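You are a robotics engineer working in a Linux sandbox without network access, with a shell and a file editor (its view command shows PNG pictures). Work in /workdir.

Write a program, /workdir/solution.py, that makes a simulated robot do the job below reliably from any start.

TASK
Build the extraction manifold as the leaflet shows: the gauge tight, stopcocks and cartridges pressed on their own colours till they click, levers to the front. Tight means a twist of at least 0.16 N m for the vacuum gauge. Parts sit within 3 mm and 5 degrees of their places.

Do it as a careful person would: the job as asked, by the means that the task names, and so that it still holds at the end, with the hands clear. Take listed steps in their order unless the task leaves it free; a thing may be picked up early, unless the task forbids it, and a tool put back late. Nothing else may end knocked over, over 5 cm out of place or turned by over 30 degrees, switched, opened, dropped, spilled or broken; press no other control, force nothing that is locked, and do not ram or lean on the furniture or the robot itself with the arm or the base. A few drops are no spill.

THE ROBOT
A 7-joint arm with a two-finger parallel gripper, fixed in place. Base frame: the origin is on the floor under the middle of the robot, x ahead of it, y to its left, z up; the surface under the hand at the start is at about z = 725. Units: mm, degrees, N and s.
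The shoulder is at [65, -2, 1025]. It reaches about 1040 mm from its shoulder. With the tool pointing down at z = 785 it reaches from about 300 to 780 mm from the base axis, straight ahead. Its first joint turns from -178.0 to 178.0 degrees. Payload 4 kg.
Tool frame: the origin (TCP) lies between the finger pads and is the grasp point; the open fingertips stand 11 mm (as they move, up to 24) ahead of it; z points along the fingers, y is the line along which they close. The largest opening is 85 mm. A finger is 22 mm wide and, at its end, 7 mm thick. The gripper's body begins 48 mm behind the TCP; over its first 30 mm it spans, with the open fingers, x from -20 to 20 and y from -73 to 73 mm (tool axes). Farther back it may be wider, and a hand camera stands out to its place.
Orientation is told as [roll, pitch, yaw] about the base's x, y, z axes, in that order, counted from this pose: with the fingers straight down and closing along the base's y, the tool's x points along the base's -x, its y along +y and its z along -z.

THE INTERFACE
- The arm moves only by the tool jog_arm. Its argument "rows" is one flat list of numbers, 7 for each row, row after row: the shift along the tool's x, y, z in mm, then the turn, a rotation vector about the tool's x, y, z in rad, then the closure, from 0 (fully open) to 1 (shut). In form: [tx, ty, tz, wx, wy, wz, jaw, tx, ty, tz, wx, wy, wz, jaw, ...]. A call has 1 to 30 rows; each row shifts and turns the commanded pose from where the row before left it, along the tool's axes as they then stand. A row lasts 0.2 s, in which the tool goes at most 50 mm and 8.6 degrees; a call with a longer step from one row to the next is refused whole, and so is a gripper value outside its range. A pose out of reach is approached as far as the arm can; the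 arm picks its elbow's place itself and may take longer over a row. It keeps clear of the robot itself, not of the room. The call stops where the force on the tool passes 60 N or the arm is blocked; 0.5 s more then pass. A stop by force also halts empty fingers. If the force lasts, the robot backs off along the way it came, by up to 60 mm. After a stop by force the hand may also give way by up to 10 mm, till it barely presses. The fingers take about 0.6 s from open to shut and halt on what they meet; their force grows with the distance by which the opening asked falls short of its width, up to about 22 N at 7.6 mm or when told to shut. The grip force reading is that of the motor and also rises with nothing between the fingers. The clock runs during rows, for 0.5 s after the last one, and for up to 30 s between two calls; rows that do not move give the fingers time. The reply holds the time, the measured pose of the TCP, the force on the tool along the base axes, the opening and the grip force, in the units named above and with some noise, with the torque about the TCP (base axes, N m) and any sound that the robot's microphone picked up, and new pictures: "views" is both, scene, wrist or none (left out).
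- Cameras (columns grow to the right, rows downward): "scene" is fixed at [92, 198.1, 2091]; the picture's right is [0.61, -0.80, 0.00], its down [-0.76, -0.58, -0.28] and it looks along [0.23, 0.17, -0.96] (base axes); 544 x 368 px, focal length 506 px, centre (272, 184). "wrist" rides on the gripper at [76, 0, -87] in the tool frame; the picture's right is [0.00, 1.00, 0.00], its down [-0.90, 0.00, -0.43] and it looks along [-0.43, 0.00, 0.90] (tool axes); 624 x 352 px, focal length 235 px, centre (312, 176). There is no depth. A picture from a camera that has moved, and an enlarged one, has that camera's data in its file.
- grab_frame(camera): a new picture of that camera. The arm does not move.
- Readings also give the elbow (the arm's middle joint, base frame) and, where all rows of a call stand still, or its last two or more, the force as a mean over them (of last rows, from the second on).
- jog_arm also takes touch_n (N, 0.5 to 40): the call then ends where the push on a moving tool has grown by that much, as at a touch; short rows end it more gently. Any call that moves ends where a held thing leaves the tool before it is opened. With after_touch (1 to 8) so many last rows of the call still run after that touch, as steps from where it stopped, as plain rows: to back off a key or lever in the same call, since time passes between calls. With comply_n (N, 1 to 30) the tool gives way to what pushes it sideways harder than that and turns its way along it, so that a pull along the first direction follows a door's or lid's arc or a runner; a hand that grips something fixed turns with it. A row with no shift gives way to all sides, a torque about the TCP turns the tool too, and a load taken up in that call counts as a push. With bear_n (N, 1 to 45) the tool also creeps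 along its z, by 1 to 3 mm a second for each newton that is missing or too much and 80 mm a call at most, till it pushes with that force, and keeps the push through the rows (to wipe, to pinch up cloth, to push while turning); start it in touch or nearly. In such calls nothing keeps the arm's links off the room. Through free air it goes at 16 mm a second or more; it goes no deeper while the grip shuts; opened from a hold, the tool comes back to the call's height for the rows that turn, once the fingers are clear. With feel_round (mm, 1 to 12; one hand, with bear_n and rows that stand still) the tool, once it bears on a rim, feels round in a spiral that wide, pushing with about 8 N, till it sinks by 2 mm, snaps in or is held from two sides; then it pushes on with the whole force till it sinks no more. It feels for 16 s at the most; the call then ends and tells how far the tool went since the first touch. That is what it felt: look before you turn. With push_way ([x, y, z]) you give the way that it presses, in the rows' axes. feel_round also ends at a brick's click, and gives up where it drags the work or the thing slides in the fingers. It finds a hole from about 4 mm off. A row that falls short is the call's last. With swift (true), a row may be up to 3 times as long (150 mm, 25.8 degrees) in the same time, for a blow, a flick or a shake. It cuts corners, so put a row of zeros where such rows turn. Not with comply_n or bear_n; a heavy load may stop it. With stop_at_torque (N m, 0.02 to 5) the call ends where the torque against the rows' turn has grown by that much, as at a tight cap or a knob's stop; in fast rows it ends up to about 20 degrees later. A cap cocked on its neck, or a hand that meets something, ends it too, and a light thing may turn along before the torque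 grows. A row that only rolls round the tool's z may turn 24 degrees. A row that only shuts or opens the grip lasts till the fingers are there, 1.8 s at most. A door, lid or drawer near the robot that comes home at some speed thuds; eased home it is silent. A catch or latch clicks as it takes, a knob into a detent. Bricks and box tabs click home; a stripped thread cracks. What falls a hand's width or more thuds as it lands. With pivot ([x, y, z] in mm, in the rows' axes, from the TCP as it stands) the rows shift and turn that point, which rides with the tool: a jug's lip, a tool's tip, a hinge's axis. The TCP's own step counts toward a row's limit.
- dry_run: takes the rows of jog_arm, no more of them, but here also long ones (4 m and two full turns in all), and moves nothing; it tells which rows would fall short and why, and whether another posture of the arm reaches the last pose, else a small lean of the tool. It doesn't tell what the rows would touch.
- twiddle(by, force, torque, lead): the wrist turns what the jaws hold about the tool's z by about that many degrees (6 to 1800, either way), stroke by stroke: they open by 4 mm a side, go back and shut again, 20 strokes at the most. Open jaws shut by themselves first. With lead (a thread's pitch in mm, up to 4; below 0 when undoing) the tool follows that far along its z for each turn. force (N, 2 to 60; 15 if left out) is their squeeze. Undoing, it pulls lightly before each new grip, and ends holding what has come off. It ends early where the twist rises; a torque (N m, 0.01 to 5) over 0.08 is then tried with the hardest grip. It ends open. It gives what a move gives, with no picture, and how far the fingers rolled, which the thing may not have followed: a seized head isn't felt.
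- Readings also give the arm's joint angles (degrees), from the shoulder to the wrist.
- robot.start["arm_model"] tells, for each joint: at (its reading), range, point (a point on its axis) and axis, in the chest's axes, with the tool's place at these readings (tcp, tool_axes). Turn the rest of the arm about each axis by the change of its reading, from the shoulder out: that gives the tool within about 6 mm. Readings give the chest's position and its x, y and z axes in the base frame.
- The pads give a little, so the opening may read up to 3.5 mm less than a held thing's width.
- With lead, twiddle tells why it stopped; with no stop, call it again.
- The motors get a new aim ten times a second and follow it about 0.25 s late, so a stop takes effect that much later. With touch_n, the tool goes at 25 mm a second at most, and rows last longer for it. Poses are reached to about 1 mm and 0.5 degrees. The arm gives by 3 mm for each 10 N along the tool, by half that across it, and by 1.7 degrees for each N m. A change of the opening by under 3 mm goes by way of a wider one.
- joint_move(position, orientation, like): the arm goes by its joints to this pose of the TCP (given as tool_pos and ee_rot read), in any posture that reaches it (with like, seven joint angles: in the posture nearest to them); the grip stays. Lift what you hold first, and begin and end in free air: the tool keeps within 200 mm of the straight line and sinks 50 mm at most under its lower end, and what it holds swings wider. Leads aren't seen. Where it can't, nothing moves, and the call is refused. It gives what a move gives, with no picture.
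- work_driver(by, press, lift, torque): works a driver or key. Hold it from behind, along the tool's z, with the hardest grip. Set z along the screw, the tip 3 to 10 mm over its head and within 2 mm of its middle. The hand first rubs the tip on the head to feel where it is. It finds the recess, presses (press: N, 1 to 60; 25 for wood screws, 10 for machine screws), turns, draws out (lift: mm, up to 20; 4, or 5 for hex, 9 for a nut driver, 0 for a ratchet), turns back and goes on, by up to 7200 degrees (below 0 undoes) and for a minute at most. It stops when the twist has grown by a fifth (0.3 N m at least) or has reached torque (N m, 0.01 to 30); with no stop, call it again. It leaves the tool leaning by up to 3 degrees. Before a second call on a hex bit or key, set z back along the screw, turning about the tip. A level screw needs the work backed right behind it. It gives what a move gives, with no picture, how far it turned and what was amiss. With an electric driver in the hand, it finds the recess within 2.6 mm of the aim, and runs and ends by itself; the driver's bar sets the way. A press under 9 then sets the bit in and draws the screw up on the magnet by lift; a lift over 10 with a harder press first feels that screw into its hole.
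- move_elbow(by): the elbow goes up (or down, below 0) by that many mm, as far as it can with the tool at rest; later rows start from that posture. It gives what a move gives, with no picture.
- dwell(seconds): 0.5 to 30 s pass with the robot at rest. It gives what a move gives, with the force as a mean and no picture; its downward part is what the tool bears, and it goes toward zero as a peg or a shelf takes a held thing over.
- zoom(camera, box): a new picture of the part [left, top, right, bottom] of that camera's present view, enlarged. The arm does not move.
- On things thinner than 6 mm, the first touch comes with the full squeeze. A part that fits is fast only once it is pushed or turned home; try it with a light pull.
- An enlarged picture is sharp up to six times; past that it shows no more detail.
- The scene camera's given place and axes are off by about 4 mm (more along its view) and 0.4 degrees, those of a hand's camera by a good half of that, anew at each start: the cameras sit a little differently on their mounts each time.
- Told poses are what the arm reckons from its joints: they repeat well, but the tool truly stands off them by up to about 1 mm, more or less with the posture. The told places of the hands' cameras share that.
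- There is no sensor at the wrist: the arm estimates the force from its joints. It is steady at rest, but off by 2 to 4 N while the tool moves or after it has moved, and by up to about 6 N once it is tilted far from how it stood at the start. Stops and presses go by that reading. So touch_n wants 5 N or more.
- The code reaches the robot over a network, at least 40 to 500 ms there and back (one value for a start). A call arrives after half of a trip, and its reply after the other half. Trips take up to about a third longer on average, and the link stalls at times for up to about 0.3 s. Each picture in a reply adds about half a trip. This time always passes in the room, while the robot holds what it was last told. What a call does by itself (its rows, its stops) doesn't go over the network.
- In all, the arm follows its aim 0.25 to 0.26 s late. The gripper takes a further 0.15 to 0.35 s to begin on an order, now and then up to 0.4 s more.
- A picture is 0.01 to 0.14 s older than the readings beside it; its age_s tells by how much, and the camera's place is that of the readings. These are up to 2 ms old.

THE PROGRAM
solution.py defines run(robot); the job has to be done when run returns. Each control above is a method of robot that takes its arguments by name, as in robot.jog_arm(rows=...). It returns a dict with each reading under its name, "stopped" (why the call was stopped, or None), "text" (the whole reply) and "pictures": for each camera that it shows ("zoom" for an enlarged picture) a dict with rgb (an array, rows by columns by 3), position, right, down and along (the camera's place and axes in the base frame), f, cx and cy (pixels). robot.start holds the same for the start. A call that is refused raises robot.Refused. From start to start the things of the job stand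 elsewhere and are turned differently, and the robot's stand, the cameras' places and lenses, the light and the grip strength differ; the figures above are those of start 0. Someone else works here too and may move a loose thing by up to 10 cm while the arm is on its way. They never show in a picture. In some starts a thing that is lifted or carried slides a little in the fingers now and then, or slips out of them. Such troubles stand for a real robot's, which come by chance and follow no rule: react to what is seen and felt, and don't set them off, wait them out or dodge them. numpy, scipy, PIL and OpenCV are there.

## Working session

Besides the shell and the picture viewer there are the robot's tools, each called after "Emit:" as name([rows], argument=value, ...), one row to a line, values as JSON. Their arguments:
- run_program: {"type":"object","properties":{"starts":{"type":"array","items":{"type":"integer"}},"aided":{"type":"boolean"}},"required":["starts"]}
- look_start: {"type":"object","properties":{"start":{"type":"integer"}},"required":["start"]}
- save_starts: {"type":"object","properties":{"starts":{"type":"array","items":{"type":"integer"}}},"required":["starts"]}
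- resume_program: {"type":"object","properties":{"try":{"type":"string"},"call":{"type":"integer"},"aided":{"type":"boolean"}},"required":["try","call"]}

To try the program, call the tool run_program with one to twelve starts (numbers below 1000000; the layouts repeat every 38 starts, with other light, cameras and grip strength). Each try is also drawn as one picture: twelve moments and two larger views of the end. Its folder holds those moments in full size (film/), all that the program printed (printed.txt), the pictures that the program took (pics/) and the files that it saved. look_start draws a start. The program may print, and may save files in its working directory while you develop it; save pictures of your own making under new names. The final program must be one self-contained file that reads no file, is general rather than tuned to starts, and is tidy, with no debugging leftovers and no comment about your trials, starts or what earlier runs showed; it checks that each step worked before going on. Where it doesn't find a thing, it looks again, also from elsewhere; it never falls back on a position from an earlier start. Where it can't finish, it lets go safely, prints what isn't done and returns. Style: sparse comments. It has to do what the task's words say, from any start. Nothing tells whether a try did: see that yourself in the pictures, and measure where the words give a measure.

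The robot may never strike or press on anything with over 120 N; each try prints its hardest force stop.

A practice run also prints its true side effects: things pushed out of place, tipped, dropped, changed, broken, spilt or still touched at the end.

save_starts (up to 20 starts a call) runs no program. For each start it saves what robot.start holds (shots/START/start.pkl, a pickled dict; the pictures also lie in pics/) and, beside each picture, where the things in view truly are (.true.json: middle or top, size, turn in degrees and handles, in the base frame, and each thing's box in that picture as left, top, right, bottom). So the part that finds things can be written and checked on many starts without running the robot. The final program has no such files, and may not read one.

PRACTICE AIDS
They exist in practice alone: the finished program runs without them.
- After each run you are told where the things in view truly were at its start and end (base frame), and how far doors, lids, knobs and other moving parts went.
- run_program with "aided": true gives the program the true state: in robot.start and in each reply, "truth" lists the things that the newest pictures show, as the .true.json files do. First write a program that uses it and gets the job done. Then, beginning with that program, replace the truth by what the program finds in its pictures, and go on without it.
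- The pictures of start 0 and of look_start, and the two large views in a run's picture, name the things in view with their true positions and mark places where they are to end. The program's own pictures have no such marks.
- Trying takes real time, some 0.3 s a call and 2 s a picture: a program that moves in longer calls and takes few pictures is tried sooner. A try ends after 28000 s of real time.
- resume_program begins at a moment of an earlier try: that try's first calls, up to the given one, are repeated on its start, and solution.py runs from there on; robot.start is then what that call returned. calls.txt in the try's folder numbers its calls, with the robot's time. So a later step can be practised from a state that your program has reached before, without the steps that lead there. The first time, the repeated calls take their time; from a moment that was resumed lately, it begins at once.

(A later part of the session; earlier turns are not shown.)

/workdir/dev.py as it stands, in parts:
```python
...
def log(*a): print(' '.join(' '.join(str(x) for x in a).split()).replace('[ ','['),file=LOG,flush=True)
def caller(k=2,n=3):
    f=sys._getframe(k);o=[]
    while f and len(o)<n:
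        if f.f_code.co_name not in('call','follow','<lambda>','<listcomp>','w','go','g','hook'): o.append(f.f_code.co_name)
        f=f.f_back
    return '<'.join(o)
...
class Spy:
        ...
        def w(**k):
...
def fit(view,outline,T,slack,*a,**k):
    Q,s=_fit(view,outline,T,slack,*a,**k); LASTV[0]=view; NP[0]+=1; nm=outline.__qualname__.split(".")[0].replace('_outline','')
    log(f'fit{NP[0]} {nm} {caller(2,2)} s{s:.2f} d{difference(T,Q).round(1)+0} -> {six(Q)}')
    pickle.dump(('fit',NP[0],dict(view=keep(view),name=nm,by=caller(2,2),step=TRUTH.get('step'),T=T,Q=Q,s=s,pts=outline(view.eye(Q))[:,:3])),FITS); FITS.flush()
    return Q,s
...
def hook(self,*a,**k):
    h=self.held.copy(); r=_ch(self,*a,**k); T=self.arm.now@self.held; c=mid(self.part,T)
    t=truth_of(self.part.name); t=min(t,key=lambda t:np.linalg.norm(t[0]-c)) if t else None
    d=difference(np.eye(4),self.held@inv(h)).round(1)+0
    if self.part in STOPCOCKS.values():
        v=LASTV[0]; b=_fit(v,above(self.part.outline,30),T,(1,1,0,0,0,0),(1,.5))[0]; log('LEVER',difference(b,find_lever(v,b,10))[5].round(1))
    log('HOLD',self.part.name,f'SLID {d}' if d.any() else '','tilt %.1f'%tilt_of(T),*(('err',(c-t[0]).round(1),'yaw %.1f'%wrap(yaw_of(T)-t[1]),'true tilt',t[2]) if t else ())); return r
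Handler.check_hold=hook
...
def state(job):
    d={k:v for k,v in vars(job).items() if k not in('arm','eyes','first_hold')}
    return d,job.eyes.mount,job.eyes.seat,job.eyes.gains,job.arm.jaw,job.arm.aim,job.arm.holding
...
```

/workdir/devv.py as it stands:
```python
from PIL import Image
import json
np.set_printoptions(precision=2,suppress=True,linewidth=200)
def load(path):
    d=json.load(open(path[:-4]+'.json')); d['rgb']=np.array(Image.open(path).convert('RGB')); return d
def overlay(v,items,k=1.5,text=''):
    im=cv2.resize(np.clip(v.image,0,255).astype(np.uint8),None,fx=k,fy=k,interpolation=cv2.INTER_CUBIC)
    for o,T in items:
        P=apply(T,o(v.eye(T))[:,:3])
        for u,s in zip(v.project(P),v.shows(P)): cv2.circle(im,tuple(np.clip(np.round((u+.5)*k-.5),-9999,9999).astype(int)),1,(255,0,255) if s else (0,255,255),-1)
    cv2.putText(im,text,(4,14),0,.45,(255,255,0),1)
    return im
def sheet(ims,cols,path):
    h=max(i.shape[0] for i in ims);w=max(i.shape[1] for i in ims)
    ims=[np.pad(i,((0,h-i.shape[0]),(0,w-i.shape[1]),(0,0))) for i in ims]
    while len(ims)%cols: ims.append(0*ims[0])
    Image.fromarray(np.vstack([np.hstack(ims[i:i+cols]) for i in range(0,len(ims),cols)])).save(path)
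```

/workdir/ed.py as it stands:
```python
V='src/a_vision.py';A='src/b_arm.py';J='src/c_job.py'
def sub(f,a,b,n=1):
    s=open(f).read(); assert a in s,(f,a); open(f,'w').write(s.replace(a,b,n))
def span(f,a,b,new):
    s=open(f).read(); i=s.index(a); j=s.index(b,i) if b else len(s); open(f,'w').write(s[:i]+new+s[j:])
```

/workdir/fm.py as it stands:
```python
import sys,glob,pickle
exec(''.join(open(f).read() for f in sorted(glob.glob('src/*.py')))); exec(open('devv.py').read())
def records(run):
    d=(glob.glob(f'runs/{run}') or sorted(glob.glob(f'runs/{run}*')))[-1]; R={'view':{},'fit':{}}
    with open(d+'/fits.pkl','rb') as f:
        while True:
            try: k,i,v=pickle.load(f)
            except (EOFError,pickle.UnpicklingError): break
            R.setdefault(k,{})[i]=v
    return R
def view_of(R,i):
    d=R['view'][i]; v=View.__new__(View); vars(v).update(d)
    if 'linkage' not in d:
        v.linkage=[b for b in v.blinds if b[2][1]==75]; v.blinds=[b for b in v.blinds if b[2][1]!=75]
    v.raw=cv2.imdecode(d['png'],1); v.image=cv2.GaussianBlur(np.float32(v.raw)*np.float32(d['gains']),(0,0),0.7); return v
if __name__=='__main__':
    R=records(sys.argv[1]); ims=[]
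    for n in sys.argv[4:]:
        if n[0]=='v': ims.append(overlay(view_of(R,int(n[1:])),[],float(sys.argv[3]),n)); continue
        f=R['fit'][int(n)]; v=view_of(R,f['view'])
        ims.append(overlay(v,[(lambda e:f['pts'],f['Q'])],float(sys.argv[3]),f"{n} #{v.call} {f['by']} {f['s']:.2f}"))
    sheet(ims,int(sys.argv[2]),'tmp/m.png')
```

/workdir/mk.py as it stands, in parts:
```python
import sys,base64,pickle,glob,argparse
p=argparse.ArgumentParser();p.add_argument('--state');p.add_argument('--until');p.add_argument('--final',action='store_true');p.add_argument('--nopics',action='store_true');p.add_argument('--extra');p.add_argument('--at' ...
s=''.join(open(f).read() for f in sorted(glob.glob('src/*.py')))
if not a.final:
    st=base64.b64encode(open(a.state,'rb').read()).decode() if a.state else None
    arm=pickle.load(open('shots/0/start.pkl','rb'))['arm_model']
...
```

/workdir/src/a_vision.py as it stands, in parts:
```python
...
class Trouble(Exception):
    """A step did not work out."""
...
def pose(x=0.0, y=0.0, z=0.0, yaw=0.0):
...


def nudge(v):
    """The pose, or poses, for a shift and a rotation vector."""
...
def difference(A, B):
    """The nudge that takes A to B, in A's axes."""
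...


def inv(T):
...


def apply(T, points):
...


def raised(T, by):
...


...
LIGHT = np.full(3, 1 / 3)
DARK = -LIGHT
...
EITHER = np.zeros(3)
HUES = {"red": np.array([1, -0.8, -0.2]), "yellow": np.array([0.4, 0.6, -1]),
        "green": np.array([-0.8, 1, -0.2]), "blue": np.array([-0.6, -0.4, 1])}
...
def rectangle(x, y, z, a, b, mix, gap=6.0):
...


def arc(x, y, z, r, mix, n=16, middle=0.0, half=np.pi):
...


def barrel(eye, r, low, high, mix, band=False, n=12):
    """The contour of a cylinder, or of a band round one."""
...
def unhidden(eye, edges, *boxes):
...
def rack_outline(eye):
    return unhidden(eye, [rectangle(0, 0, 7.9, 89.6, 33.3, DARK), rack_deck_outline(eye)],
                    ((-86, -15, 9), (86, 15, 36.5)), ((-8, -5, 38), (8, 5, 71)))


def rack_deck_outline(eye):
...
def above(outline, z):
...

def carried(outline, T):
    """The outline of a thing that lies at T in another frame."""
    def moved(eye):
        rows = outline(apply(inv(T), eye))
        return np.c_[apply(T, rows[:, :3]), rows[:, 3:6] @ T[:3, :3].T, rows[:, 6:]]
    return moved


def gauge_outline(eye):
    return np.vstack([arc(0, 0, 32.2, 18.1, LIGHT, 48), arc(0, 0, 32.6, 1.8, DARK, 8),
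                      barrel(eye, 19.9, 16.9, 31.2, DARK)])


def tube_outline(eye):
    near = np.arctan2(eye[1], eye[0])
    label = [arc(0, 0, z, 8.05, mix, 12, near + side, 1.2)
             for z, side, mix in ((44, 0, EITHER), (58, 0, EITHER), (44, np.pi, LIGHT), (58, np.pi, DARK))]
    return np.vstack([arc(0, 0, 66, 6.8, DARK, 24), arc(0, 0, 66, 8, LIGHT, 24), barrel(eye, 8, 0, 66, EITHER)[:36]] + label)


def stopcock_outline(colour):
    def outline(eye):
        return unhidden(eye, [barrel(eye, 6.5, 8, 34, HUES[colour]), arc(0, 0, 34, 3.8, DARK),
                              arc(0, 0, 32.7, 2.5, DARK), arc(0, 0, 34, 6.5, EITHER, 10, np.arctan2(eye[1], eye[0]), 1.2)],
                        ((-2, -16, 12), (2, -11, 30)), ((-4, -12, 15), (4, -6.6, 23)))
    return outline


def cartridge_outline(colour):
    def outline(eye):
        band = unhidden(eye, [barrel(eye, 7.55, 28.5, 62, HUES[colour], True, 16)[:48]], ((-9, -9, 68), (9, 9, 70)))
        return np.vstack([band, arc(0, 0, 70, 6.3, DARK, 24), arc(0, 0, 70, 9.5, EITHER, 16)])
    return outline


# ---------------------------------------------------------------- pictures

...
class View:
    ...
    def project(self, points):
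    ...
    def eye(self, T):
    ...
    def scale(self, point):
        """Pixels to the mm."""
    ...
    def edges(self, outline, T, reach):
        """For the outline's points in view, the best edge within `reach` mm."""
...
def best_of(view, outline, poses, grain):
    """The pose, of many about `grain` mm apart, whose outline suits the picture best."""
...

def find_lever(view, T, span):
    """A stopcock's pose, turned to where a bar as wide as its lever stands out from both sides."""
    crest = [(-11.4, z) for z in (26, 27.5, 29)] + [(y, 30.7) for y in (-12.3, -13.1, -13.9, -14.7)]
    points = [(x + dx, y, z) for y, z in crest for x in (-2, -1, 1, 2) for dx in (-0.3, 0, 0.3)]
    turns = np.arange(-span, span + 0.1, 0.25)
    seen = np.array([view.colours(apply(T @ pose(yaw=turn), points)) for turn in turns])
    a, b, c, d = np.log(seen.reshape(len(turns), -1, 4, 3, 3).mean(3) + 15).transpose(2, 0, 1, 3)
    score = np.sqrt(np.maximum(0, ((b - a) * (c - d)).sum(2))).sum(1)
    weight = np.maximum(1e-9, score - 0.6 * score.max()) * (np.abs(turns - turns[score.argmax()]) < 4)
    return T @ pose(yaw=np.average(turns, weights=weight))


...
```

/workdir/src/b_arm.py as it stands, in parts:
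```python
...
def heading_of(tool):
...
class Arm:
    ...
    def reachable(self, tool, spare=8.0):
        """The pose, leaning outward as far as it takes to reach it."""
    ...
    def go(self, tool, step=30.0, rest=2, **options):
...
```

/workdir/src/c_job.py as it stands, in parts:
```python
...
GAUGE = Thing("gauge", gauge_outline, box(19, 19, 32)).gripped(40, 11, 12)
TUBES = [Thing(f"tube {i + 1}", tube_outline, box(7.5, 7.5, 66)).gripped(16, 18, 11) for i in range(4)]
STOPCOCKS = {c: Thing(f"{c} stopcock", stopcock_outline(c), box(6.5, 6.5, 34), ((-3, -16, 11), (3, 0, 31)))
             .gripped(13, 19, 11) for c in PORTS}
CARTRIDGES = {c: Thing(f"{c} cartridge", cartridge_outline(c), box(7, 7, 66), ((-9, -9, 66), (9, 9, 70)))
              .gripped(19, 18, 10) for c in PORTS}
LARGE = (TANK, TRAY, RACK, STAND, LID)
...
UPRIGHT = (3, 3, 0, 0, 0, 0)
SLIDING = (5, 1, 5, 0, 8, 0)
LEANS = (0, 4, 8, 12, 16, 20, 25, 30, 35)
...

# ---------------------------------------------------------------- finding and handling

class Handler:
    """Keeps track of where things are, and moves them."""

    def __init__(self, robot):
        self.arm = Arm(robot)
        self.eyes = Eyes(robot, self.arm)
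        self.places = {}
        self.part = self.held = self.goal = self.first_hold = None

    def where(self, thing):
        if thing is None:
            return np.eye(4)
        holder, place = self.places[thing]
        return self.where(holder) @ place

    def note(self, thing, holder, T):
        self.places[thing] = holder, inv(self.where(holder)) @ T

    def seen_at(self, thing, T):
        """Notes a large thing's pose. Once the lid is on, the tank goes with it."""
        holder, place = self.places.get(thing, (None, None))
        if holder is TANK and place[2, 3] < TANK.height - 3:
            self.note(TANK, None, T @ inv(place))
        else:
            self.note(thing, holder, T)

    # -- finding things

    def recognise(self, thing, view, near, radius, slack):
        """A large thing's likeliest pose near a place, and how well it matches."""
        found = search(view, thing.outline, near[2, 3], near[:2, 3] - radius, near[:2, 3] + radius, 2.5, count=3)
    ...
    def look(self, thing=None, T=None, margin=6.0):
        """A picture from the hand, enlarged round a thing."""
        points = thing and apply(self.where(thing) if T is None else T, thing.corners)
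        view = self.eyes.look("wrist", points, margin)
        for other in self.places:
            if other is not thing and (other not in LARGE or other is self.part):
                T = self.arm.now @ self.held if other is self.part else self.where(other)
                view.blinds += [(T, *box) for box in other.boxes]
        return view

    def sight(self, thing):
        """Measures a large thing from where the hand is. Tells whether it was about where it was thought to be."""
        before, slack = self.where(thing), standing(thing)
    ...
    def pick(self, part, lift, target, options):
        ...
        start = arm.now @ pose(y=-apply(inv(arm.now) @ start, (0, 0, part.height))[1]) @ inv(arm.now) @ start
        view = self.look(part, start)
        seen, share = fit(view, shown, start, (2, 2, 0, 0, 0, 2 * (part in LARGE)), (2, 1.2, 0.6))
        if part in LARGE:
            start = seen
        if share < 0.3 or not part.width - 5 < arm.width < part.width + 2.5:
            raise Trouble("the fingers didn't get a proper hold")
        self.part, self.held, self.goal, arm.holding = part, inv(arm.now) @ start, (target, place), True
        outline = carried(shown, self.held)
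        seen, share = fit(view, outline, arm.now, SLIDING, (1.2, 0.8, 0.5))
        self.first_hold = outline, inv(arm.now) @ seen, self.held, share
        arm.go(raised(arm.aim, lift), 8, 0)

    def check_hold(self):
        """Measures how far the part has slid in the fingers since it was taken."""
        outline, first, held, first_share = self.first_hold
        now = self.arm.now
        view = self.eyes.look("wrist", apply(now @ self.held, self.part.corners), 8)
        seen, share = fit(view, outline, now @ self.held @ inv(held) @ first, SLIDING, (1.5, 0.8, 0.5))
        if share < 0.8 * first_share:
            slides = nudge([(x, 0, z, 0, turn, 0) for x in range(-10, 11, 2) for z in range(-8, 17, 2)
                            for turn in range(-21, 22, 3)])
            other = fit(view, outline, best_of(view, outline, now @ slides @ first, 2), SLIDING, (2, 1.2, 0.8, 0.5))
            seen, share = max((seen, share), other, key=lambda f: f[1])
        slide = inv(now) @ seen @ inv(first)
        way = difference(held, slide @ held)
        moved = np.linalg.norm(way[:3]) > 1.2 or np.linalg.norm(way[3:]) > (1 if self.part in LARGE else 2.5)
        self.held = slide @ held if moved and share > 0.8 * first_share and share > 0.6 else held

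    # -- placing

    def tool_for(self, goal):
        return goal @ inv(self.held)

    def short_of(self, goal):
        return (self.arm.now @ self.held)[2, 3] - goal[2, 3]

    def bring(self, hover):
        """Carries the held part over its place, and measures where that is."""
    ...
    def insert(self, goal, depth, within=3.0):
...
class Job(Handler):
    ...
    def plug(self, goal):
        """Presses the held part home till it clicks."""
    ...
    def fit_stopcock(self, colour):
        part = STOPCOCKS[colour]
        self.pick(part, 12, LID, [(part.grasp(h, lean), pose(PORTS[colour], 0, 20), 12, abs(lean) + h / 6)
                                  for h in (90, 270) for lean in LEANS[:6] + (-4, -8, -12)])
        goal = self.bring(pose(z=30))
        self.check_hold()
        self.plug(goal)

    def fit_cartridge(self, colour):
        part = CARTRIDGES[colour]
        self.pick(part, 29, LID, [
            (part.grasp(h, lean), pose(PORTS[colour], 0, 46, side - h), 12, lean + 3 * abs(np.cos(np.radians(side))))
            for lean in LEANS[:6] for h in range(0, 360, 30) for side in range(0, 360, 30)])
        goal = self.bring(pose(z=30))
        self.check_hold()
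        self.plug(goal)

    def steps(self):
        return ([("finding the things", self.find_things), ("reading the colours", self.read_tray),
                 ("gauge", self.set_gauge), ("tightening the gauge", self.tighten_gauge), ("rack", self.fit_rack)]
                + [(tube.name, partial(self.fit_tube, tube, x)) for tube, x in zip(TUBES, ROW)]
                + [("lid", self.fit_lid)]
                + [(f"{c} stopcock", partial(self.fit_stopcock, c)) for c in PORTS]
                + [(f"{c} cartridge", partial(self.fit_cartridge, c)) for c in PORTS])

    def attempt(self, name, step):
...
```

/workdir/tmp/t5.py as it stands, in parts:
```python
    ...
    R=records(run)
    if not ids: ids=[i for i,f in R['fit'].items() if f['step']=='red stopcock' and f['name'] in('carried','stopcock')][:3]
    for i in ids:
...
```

View /workdir/tmp/m.png

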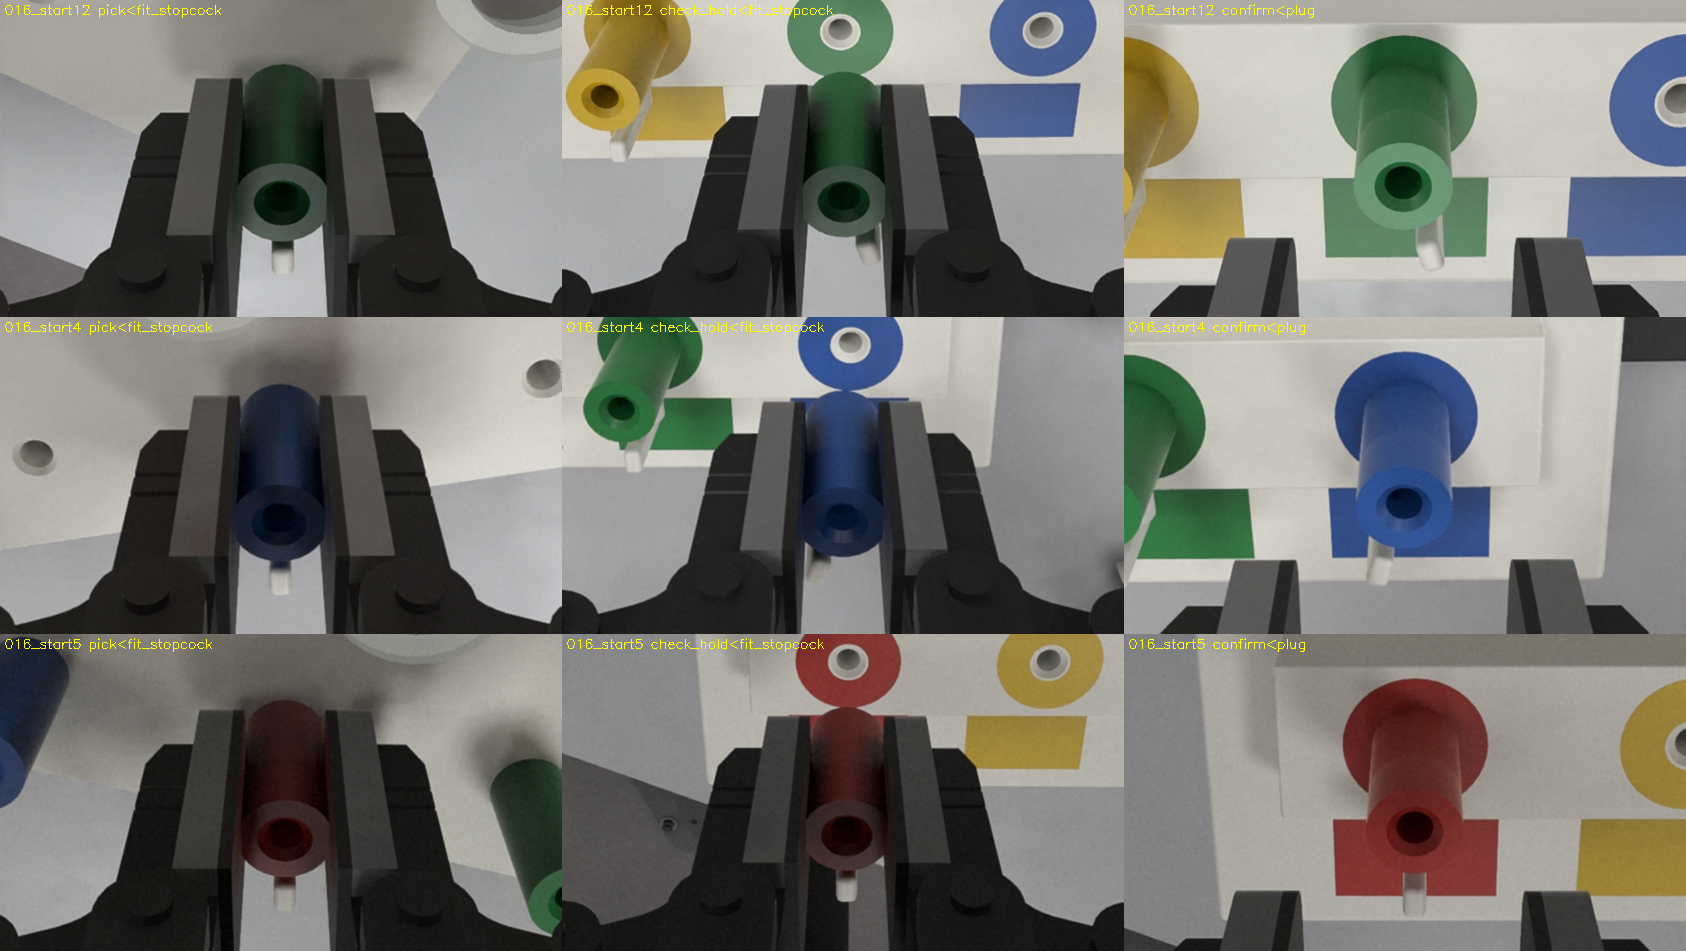

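```bash
cd /workdir && cat > tmp/t6.py <<'E'
import sys; sys.path.insert(0,'.')
from fm import *
# per-edge-group match rates and residuals, in hand and outside
def groups(kind,c):
    n=lambda e:np.arctan2(e[1],e[0])
    if kind=='stopcock':
        b=lambda e:barrel(e,6.5,8,34,HUES[c])
        return dict(sides=lambda e:b(e)[:24],low=lambda e:b(e)[24:36],far=lambda e:b(e)[36:],cham=lambda e:arc(0,0,34,3.8,DARK),hole=lambda e:arc(0,0,32.7,2.5,DARK),near=lambda e:arc(0,0,34,6.5,EITHER,10,n(e),1.2))
    if kind=='cartridge':
        b=lambda e:barrel(e,7.55,28.5,62,HUES[c],True,16); w=lambda e:barrel(e,7.5,10,28,EITHER)
        return dict(sides=lambda e:b(e)[:32],low=lambda e:b(e)[32:48],up=lambda e:b(e)[48:],hole=lambda e:arc(0,0,70,6.3,DARK,24),rim=lambda e:arc(0,0,70,9.5,EITHER,16),wsides=lambda e:w(e)[:24],wlow=lambda e:w(e)[24:36])
    if kind=='tube':
        b=lambda e:barrel(e,8,0,66,EITHER)
        d=dict(inner=lambda e:arc(0,0,66,6.8,DARK,24),outer=lambda e:arc(0,0,66,8,LIGHT,24),sides=lambda e:b(e)[:24],low=lambda e:b(e)[24:36])
        for z,side,mix in ((44, 0, EITHER), (58, 0, EITHER), (44, np.pi, LIGHT), (58, np.pi, DARK)): d[f'l{z}{side:.0f}']=lambda e,z=z,side=side,mix=mix:arc(0,0,z,8.05,mix,12,n(e)+side,1.2)
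        return d
    b=lambda e:barrel(e,19.9,16.9,31.2,DARK)
    return dict(dial=lambda e:arc(0,0,32.2,18.1,LIGHT,48),hub=lambda e:arc(0,0,32.6,1.8,DARK,8),sides=lambda e:b(e)[:24],low=lambda e:b(e)[24:36],far=lambda e:b(e)[36:])
res={}; ims={}
for run in sorted(glob.glob('runs/016*')):
    R=records(run[5:]); last=None
    for i,f in R['fit'].items():
        st=f['step']; kind=[k for k in('stopcock','cartridge','tube','gauge') if k in st]
        if not kind: continue
        kind=kind[0]
        if f['by'].startswith('pick') and f['name']=='above':
            v=view_of(R,f['view']); T=f['Q']; last=inv(v.now)@T; w='pre' if v.width>{'stopcock':18,'cartridge':24,'tube':22,'gauge':46}[kind] else 'grasp'
        elif f['by'].startswith('check_hold'): v=view_of(R,f['view']); T=v.now@last; w='carry'; ims.setdefault(kind,[]).append(overlay(v,[],0.65,run[8:]))
        else: continue
        for g,o in groups(kind,st.split()[0]).items():
            p,px,left,shown,span=v.edges(o,T,1.0)
            if len(p)>3:
                r=((v.project(apply(T,p))-px)*left).sum(1)/v.scale(apply(T,p.mean(0)))
                res.setdefault((kind,g),{}).setdefault(w,[]).append((np.median(r),(abs(r)<.25).sum()/len(shown),(abs(r-np.median(r))<.25).sum()/len(shown)))
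for k,d in res.items(): print(*k,*[f"| {w} {np.median(np.array(a)[:,0]):.2f}±{np.std(np.array(a)[:,0]):.2f} m{np.mean(np.array(a)[:,1]):.2f}/{np.mean(np.array(a)[:,2]):.2f}" for w,a in d.items()])
sheet(ims['tube'][::4][:8]+ims['cartridge'][::5][:4]+ims['gauge'][:4],4,'tmp/m.png')
E
python3 tmp/t6.py
```

```text
gauge dial | pre -0.07±0.03 m1.00/1.00 | grasp -0.05±0.03 m0.99/1.00 | carry -0.01±0.06 m0.81/0.80
gauge hub | pre 0.00±0.02 m1.00/1.00 | grasp 0.00±0.02 m0.98/0.97 | carry -0.01±0.02 m0.78/0.80
gauge sides | pre 0.02±0.03 m1.00/1.00 | grasp 0.01±0.03 m0.59/0.59 | carry 0.05±0.08 m0.49/0.52
gauge low | pre -0.23±0.04 m0.55/0.97 | grasp -0.32±0.04 m0.35/0.86 | carry -0.37±0.17 m0.30/0.77
gauge far | pre -0.08±0.03 m1.00/1.00 | grasp -0.13±0.02 m0.75/0.85 | carry -0.10±0.15 m0.60/0.83
tube inner | pre 0.01±0.02 m1.00/1.00 | grasp 0.02±0.01 m0.99/0.99 | carry -0.00±0.02 m0.95/0.96
tube outer | pre 0.03±0.03 m0.72/0.72 | grasp 0.01±0.04 m0.58/0.59 | carry 0.02±0.05 m0.67/0.64
tube sides | pre 0.14±0.02 m0.70/0.76 | grasp -0.13±0.08 m0.38/0.44 | carry -0.19±0.08 m0.42/0.53
tube l440 | pre 0.12±0.03 m0.82/0.82 | grasp 0.16±0.04 m0.81/0.90 | carry 0.19±0.13 m0.54/0.85
tube l580 | pre 0.09±0.01 m0.91/0.91 | grasp 0.13±0.02 m0.94/0.95 | carry 0.11±0.11 m0.77/0.97
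tube l443 | pre 0.09±0.02 m0.92/0.92 | grasp 0.00±0.07 m0.69/0.67 | carry 0.01±0.22 m0.32/0.36
tube l583 | pre 0.05±0.01 m0.99/0.99 | grasp 0.03±0.01 m0.86/0.85 | carry 0.02±0.13 m0.77/0.83
tube low | carry -0.42±0.18 m0.24/0.50 | grasp 0.10±0.00 m0.17/0.17
stopcock sides | pre -0.04±0.02 m0.99/0.99 | grasp 0.36±0.16 m0.40/0.63 | carry 0.02±0.20 m0.47/0.54
stopcock low | pre -0.02±0.03 m1.00/1.00 | grasp 0.02±0.04 m0.90/0.90 | carry -0.00±0.12 m0.46/0.45
stopcock far | pre -0.06±0.01 m1.00/1.00 | grasp -0.06±0.09 m0.76/0.75 | carry 0.00±0.15 m0.65/0.74
stopcock cham | pre -0.06±0.01 m0.88/0.88 | grasp -0.08±0.03 m0.82/0.88 | carry -0.08±0.09 m0.57/0.64
stopcock hole | pre -0.03±0.01 m1.00/1.00 | grasp -0.02±0.07 m0.87/0.90 | carry -0.02±0.10 m0.65/0.65
stopcock near | pre 0.01±0.01 m0.83/0.84 | grasp 0.00±0.01 m0.96/0.96 | carry -0.06±0.17 m0.74/0.85
cartridge sides | pre 0.10±0.03 m0.84/0.86 | grasp 0.01±0.04 m0.83/0.84 | carry 0.01±0.08 m0.79/0.81
cartridge low | pre -0.15±0.05 m0.88/0.92 | grasp -0.22±0.07 m0.60/0.87 | carry -0.20±0.15 m0.64/0.90
cartridge up | pre -0.43±0.10 m0.19/0.38 | grasp -0.75±0.06 m0.04/0.37 | carry -0.68±0.09 m0.06/0.32
cartridge hole | pre 0.09±0.01 m1.00/1.00 | grasp 0.05±0.02 m0.92/0.95 | carry 0.06±0.02 m0.86/0.90
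cartridge rim | pre 0.05±0.02 m0.84/0.86 | grasp 0.02±0.02 m0.71/0.70 | carry 0.02±0.06 m0.65/0.62
cartridge wsides | pre 0.43±0.11 m0.31/0.62 | grasp 0.16±0.10 m0.38/0.44 | carry 0.04±0.15 m0.60/0.68
cartridge wlow | carry -0.17±0.19 m0.55/0.70 | pre 0.01±0.20 m0.19/0.27 | grasp -0.16±0.16 m0.23/0.35
```

View /workdir/tmp/m.png

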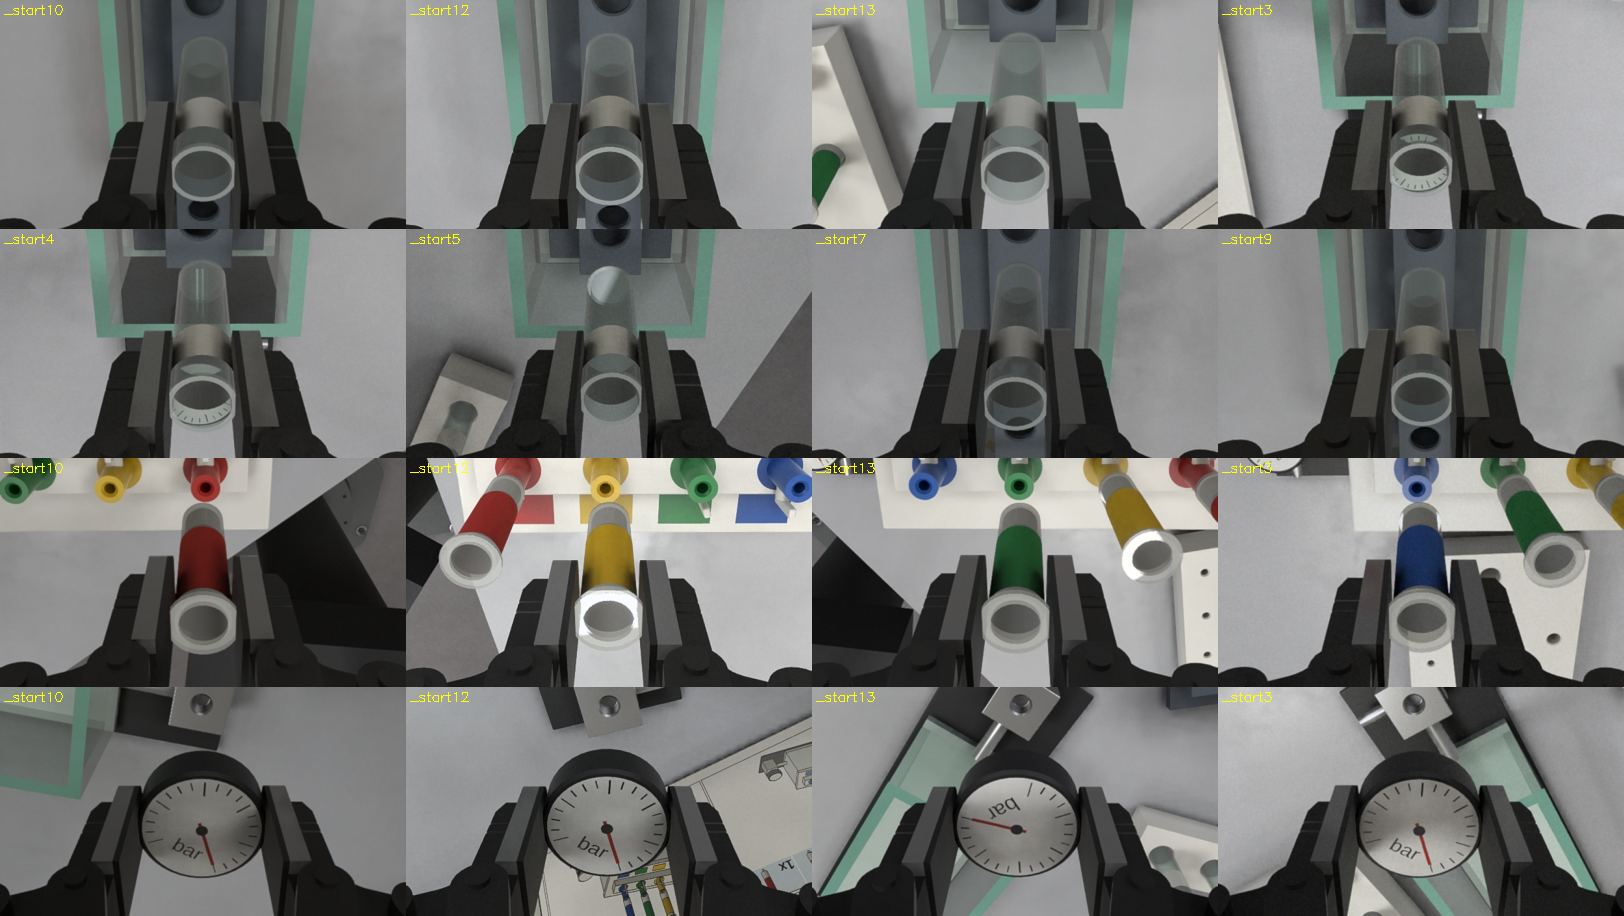

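```bash
cd /workdir && python3 - <<'E'
from ed import *
span(V,"def gauge_outline(eye):","# ---------------------------------------------------------------- pictures",'''def gauge_outline(eye):
    return np.vstack([arc(0, 0, 32.2, 18.05, LIGHT, 48), arc(0, 0, 32.6, 1.8, DARK, 8),
                      barrel(eye, 19.9, 17.4, 31.1, DARK)])


def tube_outline(eye):
    near = np.arctan2(eye[1], eye[0])
    label = [arc(0, 0, z, 8.15, mix, 12, near + side, 1.2)
             for z, side, mix in ((44, 0, EITHER), (58, 0, EITHER), (44, np.pi, EITHER), (58, np.pi, DARK))]
    return np.vstack([arc(0, 0, 66, 6.8, DARK, 24), arc(0, 0, 66, 8, LIGHT, 24), barrel(eye, 8, 0.7, 66, EITHER)[:36]] + label)


def stopcock_outline(colour):
    def outline(eye):
        return unhidden(eye, [barrel(eye, 6.5, 8, 34, HUES[colour])[:36], arc(0, 0, 34, 3.75, DARK),
                              arc(0, 0, 32.7, 2.5, DARK), arc(0, 0, 34, 6.45, EITHER, 24)],
                        ((-2, -16, 12), (2, -11, 30)), ((-4, -12, 15), (4, -6.6, 23)))
    return outline


def cartridge_outline(colour):
    def outline(eye):
        band = unhidden(eye, [barrel(eye, 7.6, 29, 62, HUES[colour], True, 16)[:48]], ((-9, -9, 68), (9, 9, 70)))
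        return np.vstack([band, arc(0, 0, 70, 6.37, DARK, 24), arc(0, 0, 70, 9.5, EITHER, 16)])
    return outline


''')
sub(V,'''def carried(outline, T):''','''def level_edges(outline):
    def level(eye):
        rows = outline(eye)
        return rows[np.abs(rows[:, 5]) < 0.5]
    return level


def carried(outline, T):''')
sub(V,'''def find_lever(view''','''def agreement(view, outline, T, close=0.25):
    """The share of an outline that lies on edges."""
    points, pixels, left, shown, _ = view.edges(outline, T, 2 * close)
    misses = ((view.project(apply(T, points)) - pixels) * left).sum(1)
    return (np.abs(misses) < max(1.0, close * view.scale(T[:3, 3]))).sum() / max(len(shown), 30)


def find_lever(view''')
sub(J,'''# ---------------------------------------------------------------- finding and handling
''','''# ---------------------------------------------------------------- finding and handling

class Hold:
    """Follows a part that may slide down between the pads, or swing about the line along which they close."""

    def __init__(self, part, outline, view, tool, T):
        self.pivot = pose(0, 0, part.height - part.bite / 2, heading_of(inv(T) @ tool))
        self.outline = carried(level_edges(outline), inv(self.pivot))
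        self.swing = 1.0 if part in LARGE else 2.0
        seen = fit(view, self.outline, T @ self.pivot, SLIDING, (1.2, 0.8, 0.5))[0]
        self.bias, self.usual = inv(T) @ seen, agreement(view, self.outline, seen)
        if np.abs(difference(self.pivot, self.bias)).max() > 4:
            self.bias = self.pivot

    def track(self, view, T):
        """The part's pose, last known as T."""
        last = T @ self.bias
        seen = fit(view, self.outline, last, SLIDING, (1.5, 0.8, 0.5))[0]
        score = agreement(view, self.outline, seen)
        for across, margin in ((0, 0.1), (8, 0.2)):
            if score < 0.8 * self.usual:
                slides = nudge([(x, 0, z, 0, turn, 0) for x in range(-across, across + 1, 2)
                                for z in range(-17, 10) for turn in range(-24, 25, 2)])
                other = fit(view, self.outline, best_of(view, self.outline, last @ slides, 1),
                            (across,) + SLIDING[1:], (1.5, 0.8, 0.5))[0]
                if agreement(view, self.outline, other) > score + margin:
                    seen, score = other, agreement(view, self.outline, other)
        way = difference(last, seen)
        moved = np.linalg.norm(way[:3]) > 1.2 or np.linalg.norm(way[3:]) > self.swing
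        return seen @ inv(self.bias) if moved and score > 0.6 * self.usual else T

''')
sub(J,"SLIDING = (5, 1, 5, 0, 8, 0)","SLIDING = (0, 1, 5, 0, 8, 0)")
span(J,"        outline = carried(shown, self.held)","        arm.go(raised(arm.aim, lift)",'''        self.hold = Hold(part, shown, view, arm.now, start)
''')
span(J,"        outline, first, held, first_share","    # -- placing",'''        T = self.arm.now @ self.held
        view = self.eyes.look("wrist", apply(T, self.part.corners), 8)
        self.held = inv(self.arm.now) @ self.hold.track(view, T)
        return view

''')
sub(J,"self.first_hold = None","self.hold = None")
sub('dev.py',"'first_hold'","'hold'")
E
cat > tmp/t7.py <<'E'
import sys,time; sys.path.insert(0,'.')
from fm import *
ALL={p.name:p for p in [GAUGE,*LARGE,*TUBES,*STOPCOCKS.values(),*CARTRIDGES.values()]}
rng=np.random.default_rng(0); res={}
for run in sorted(glob.glob('runs/%s*'%sys.argv[1])):
    R=records(run[5:]); hold=None
    for i,f in R['fit'].items():
        part=ALL.get(f['step'])
        if not part: continue
        kind=[k for k in('stopcock','cartridge','tube','gauge','rack','lid') if k in part.name][0]
        if f['by'].startswith('pick') and f['name']!='carried':
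            v=view_of(R,f['view'])
            if v.width<part.width+3:
                z={'stopcock':7,'cartridge':24,'tube':20,'gauge':8}.get(kind,-1); hold=Hold(part,above(part.outline,z),v,v.now,f['Q']); held=inv(v.now)@f['Q']
        elif 'check_hold' in f['by'] and hold:
            v=view_of(R,f['view']); T=v.now@held; T0=hold.track(v,T); d=difference(T,T0)
            if np.abs(d).max()>.01: print(run,part.name,'moved',d.round(1),round(hold.usual,2))
            for nm,s in (('z',(0,0,rng.uniform(2,10),0,0,0)),('zt',(0,0,rng.uniform(0,8),0,rng.uniform(-15,15),0)),('xzt',(rng.uniform(-5,5),0,rng.uniform(0,8),0,rng.uniform(-8,8),0))):
                Q=hold.track(v,T0@hold.pivot@nudge(s)@inv(hold.pivot)); d=difference(T0,Q)
                res.setdefault((kind,nm),[]).append((np.hypot(*d[:2]),abs(d[2]),np.linalg.norm(d[3:])))
            hold=None
for k in sorted(res): a=np.array(res[k]); print(k,len(a),'med',np.median(a,0),'90',np.percentile(a,90,axis=0),'max',a.max(0))
E
time python3 tmp/t7.py 016
```

```text
runs/016_start12 rack moved [ 0.1  1.4 -6.6  1.2  0.   0. ] 0.6
runs/016_start3 rack moved [-0.1 -1.5  0.3 -1.5 -0.  -0. ] 0.76
('cartridge', 'xzt') 32 med [0.41 0.94 0.34] 90 [1.72 5.6  2.67] max [2.19 6.72 3.35]
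('cartridge', 'z') 32 med [0.13 0.11 0.09] 90 [0.36 0.33 0.31] max [1.42 1.25 1.3 ]
('cartridge', 'zt') 32 med [0.28 0.53 0.21] 90 [1.32 2.82 1.11] max [2.11 5.64 1.98]
('gauge', 'xzt') 8 med [0.49 0.3  0.32] 90 [1.21 0.83 0.8 ] max [2.1  1.71 1.58]
('gauge', 'z') 8 med [0.1  0.16 0.04] 90 [0.31 0.47 0.14] max [0.34 0.84 0.28]
('gauge', 'zt') 8 med [0.4  0.42 0.34] 90 [0.89 0.86 0.59] max [1.03 1.08 0.82]
('lid', 'xzt') 9 med [0.26 0.15 0.1 ] 90 [0.48 0.17 0.35] max [0.61 0.24 0.43]
('lid', 'z') 9 med [0.19 0.24 0.24] 90 [0.37 0.32 0.58] max [0.45 0.33 0.71]
('lid', 'zt') 9 med [0.19 0.24 0.13] 90 [0.32 0.52 0.77] max [0.45 0.54 0.98]
('rack', 'xzt') 8 med [1.28 2.67 2.13] 90 [1.88 4.2  4.14] max [1.9  4.24 4.35]
('rack', 'z') 8 med [1.38 0.26 1.33] 90 [2.32 0.89 2.19] max [2.57 1.17 2.5 ]
('rack', 'zt') 8 med [1.62 0.63 1.84] 90 [2.35 1.32 2.14] max [2.61 1.8  2.16]
('stopcock', 'xzt') 32 med [2.03 1.71 1.37] 90 [5.68 4.7  4.26] max [6.97 7.59 7.77]
('stopcock', 'z') 32 med [0.19 0.22 0.17] 90 [0.54 0.67 0.46] max [0.67 5.42 1.56]
('stopcock', 'zt') 32 med [0.41 0.5  0.26] 90 [1.05 1.58 1.14] max [1.48 2.22 1.82]
('tube', 'xzt') 32 med [0.58 0.72 0.16] 90 [2.72 4.46 2.21] max [6.1  6.27 7.74]
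('tube', 'z') 32 med [0.13 0.15 0.07] 90 [0.25 0.36 0.22] max [0.34 0.49 0.36]
('tube', 'zt') 32 med [0.6  0.68 0.15] 90 [1.49 1.53 0.45] max [2.49 2.2  1.17]
real	0m38.756s
user	0m38.412s
sys	0m0.644s
```

```bash
cd /workdir && cat > tmp/t3.py <<'E'
import sys; sys.path.insert(0,'.')
from fm import *
D=[]
for run in glob.glob('runs/016*'):
    R=records(run[5:])
    for i,f in R['fit'].items():
        if f['name']=='rack' and ('sight' in f['by'] and f['s']>0.55 or f['by']=='pick<fetch'): D.append((view_of(R,f['view']),f['Q']))
for z in (0,1,2,2.5,3,3.5,4,4.5,5,7.9):
    def o(eye):
        base=rectangle(0,0,7.9,89.6,33.3,DARK)
        base[np.cross(base[:,3:6],eye-base[:,:3])[:,2]<0,2]=z
        return unhidden(eye,[base,rack_deck_outline(eye)],((-86, -15, 9), (86, 15, 36.5)), ((-8, -5, 38), (8, 5, 71)))
    F=[fit(v,o,T,(2,2,0,0,0,2),(1.5,.6))[0] for v,T in D]
    print(z,np.mean([agreement(v,o,Q) for (v,_),Q in zip(D,F)]))
E
python3 tmp/t3.py
```

```text
0 0.738386110927556
1 0.7192105394919117
2 0.833747479112825
2.5 0.8813439733434721
3 0.8892655600627665
3.5 0.9125179298662182
4 0.9084324381101769
4.5 0.8779221629417587
5 0.77630410147535
7.9 0.7490763013194435
```

```bash
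cd /workdir && python3 - <<'E'
from ed import *
sub(V,'''    return unhidden(eye, [rectangle(0, 0, 7.9, 89.6, 33.3, DARK), rack_deck_outline(eye)],
                    ((-86, -15, 9), (86, 15, 36.5)), ((-8, -5, 38), (8, 5, 71)))
''','''    base = rectangle(0, 0, 7.9, 89.6, 33.3, DARK)
    base[np.cross(base[:, 3:6], eye - base[:, :3])[:, 2] < 0, 2] = 3.5
    return unhidden(eye, [base, rack_deck_outline(eye)], ((-86, -15, 9), (86, 15, 36.5)), ((-8, -5, 38), (8, 5, 71)))
''')
sub(J,'''        goal = self.bring(pose(z=30))
        self.check_hold()
        self.plug(goal)

    def fit_cartridge''','''        goal = self.bring(pose(z=30))
        self.check_lever(goal)
        self.plug(goal)

    def check_lever(self, goal):
        """Measures how a stopcock has turned in the fingers, with its white lever against the lid's coloured field."""
        arm, lever = self.arm, np.array([0, -13.5, 30.7])
        for _ in range(4):
            ray = lever - (inv(self.held) @ self.eyes.seat)[:3, 3]
            spot = lever - ray * (lever[2] + 26) / ray[2]
            arm.go(arm.reachable(self.tool_for(goal @ pose(-spot[0], -27.5 - spot[1], 20)), 0), 15)
            view = self.check_hold()
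            T = fit(view, above(self.part.outline, 32), arm.now @ self.held, (1, 1, 0, 0, 0, 0), (1, 0.5))[0]
            square = T @ pose(yaw=heading_of(inv(self.held)) % 180 - 90)
            turn = difference(T, find_lever(view, square, 20))[5]
            if abs(turn) < 1.8:
                return
            self.held, self.hold.bias = self.held @ pose(yaw=turn), pose(yaw=-turn) @ self.hold.bias
        raise Trouble("it keeps turning in the fingers")

    def fit_cartridge''')
span('dev.py',"    if self.part in STOPCOCKS.values():","    log('HOLD',","")
E
cat > tmp/x_lever.py <<'E'

_fl=find_lever; RNG=np.random.default_rng(int(time.time()*1000)%99999)
def find_lever(view,T,span):
    Q=_fl(view,T,span)
    if span==12 and RNG.random()<0.5:
        a=RNG.choice([-15,15,RNG.uniform(-15,15)]); log('PERTURB',a); Q=Q@pose(yaw=a)
    if span==20: log('LEVER',difference(T,Q)[5].round(1))
    return Q
E
python3 tmp/t7.py 016 | grep rack; python3 mk.py --extra tmp/x_lever.py
```

```text
runs/016_start12 rack moved [ 0.1  0.4 -6.5 -0.4 -0.  -0. ] 0.92
('rack', 'xzt') 8 med [0.21 0.19 0.39] 90 [0.51 3.19 4.16] max [0.54 4.18 4.39]
('rack', 'z') 8 med [0.13 0.04 0.04] 90 [0.36 0.23 0.33] max [0.55 0.3  0.53]
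('rack', 'zt') 8 med [0.13 0.26 0.5 ] 90 [0.34 0.62 1.23] max [0.53 0.86 1.87]
```

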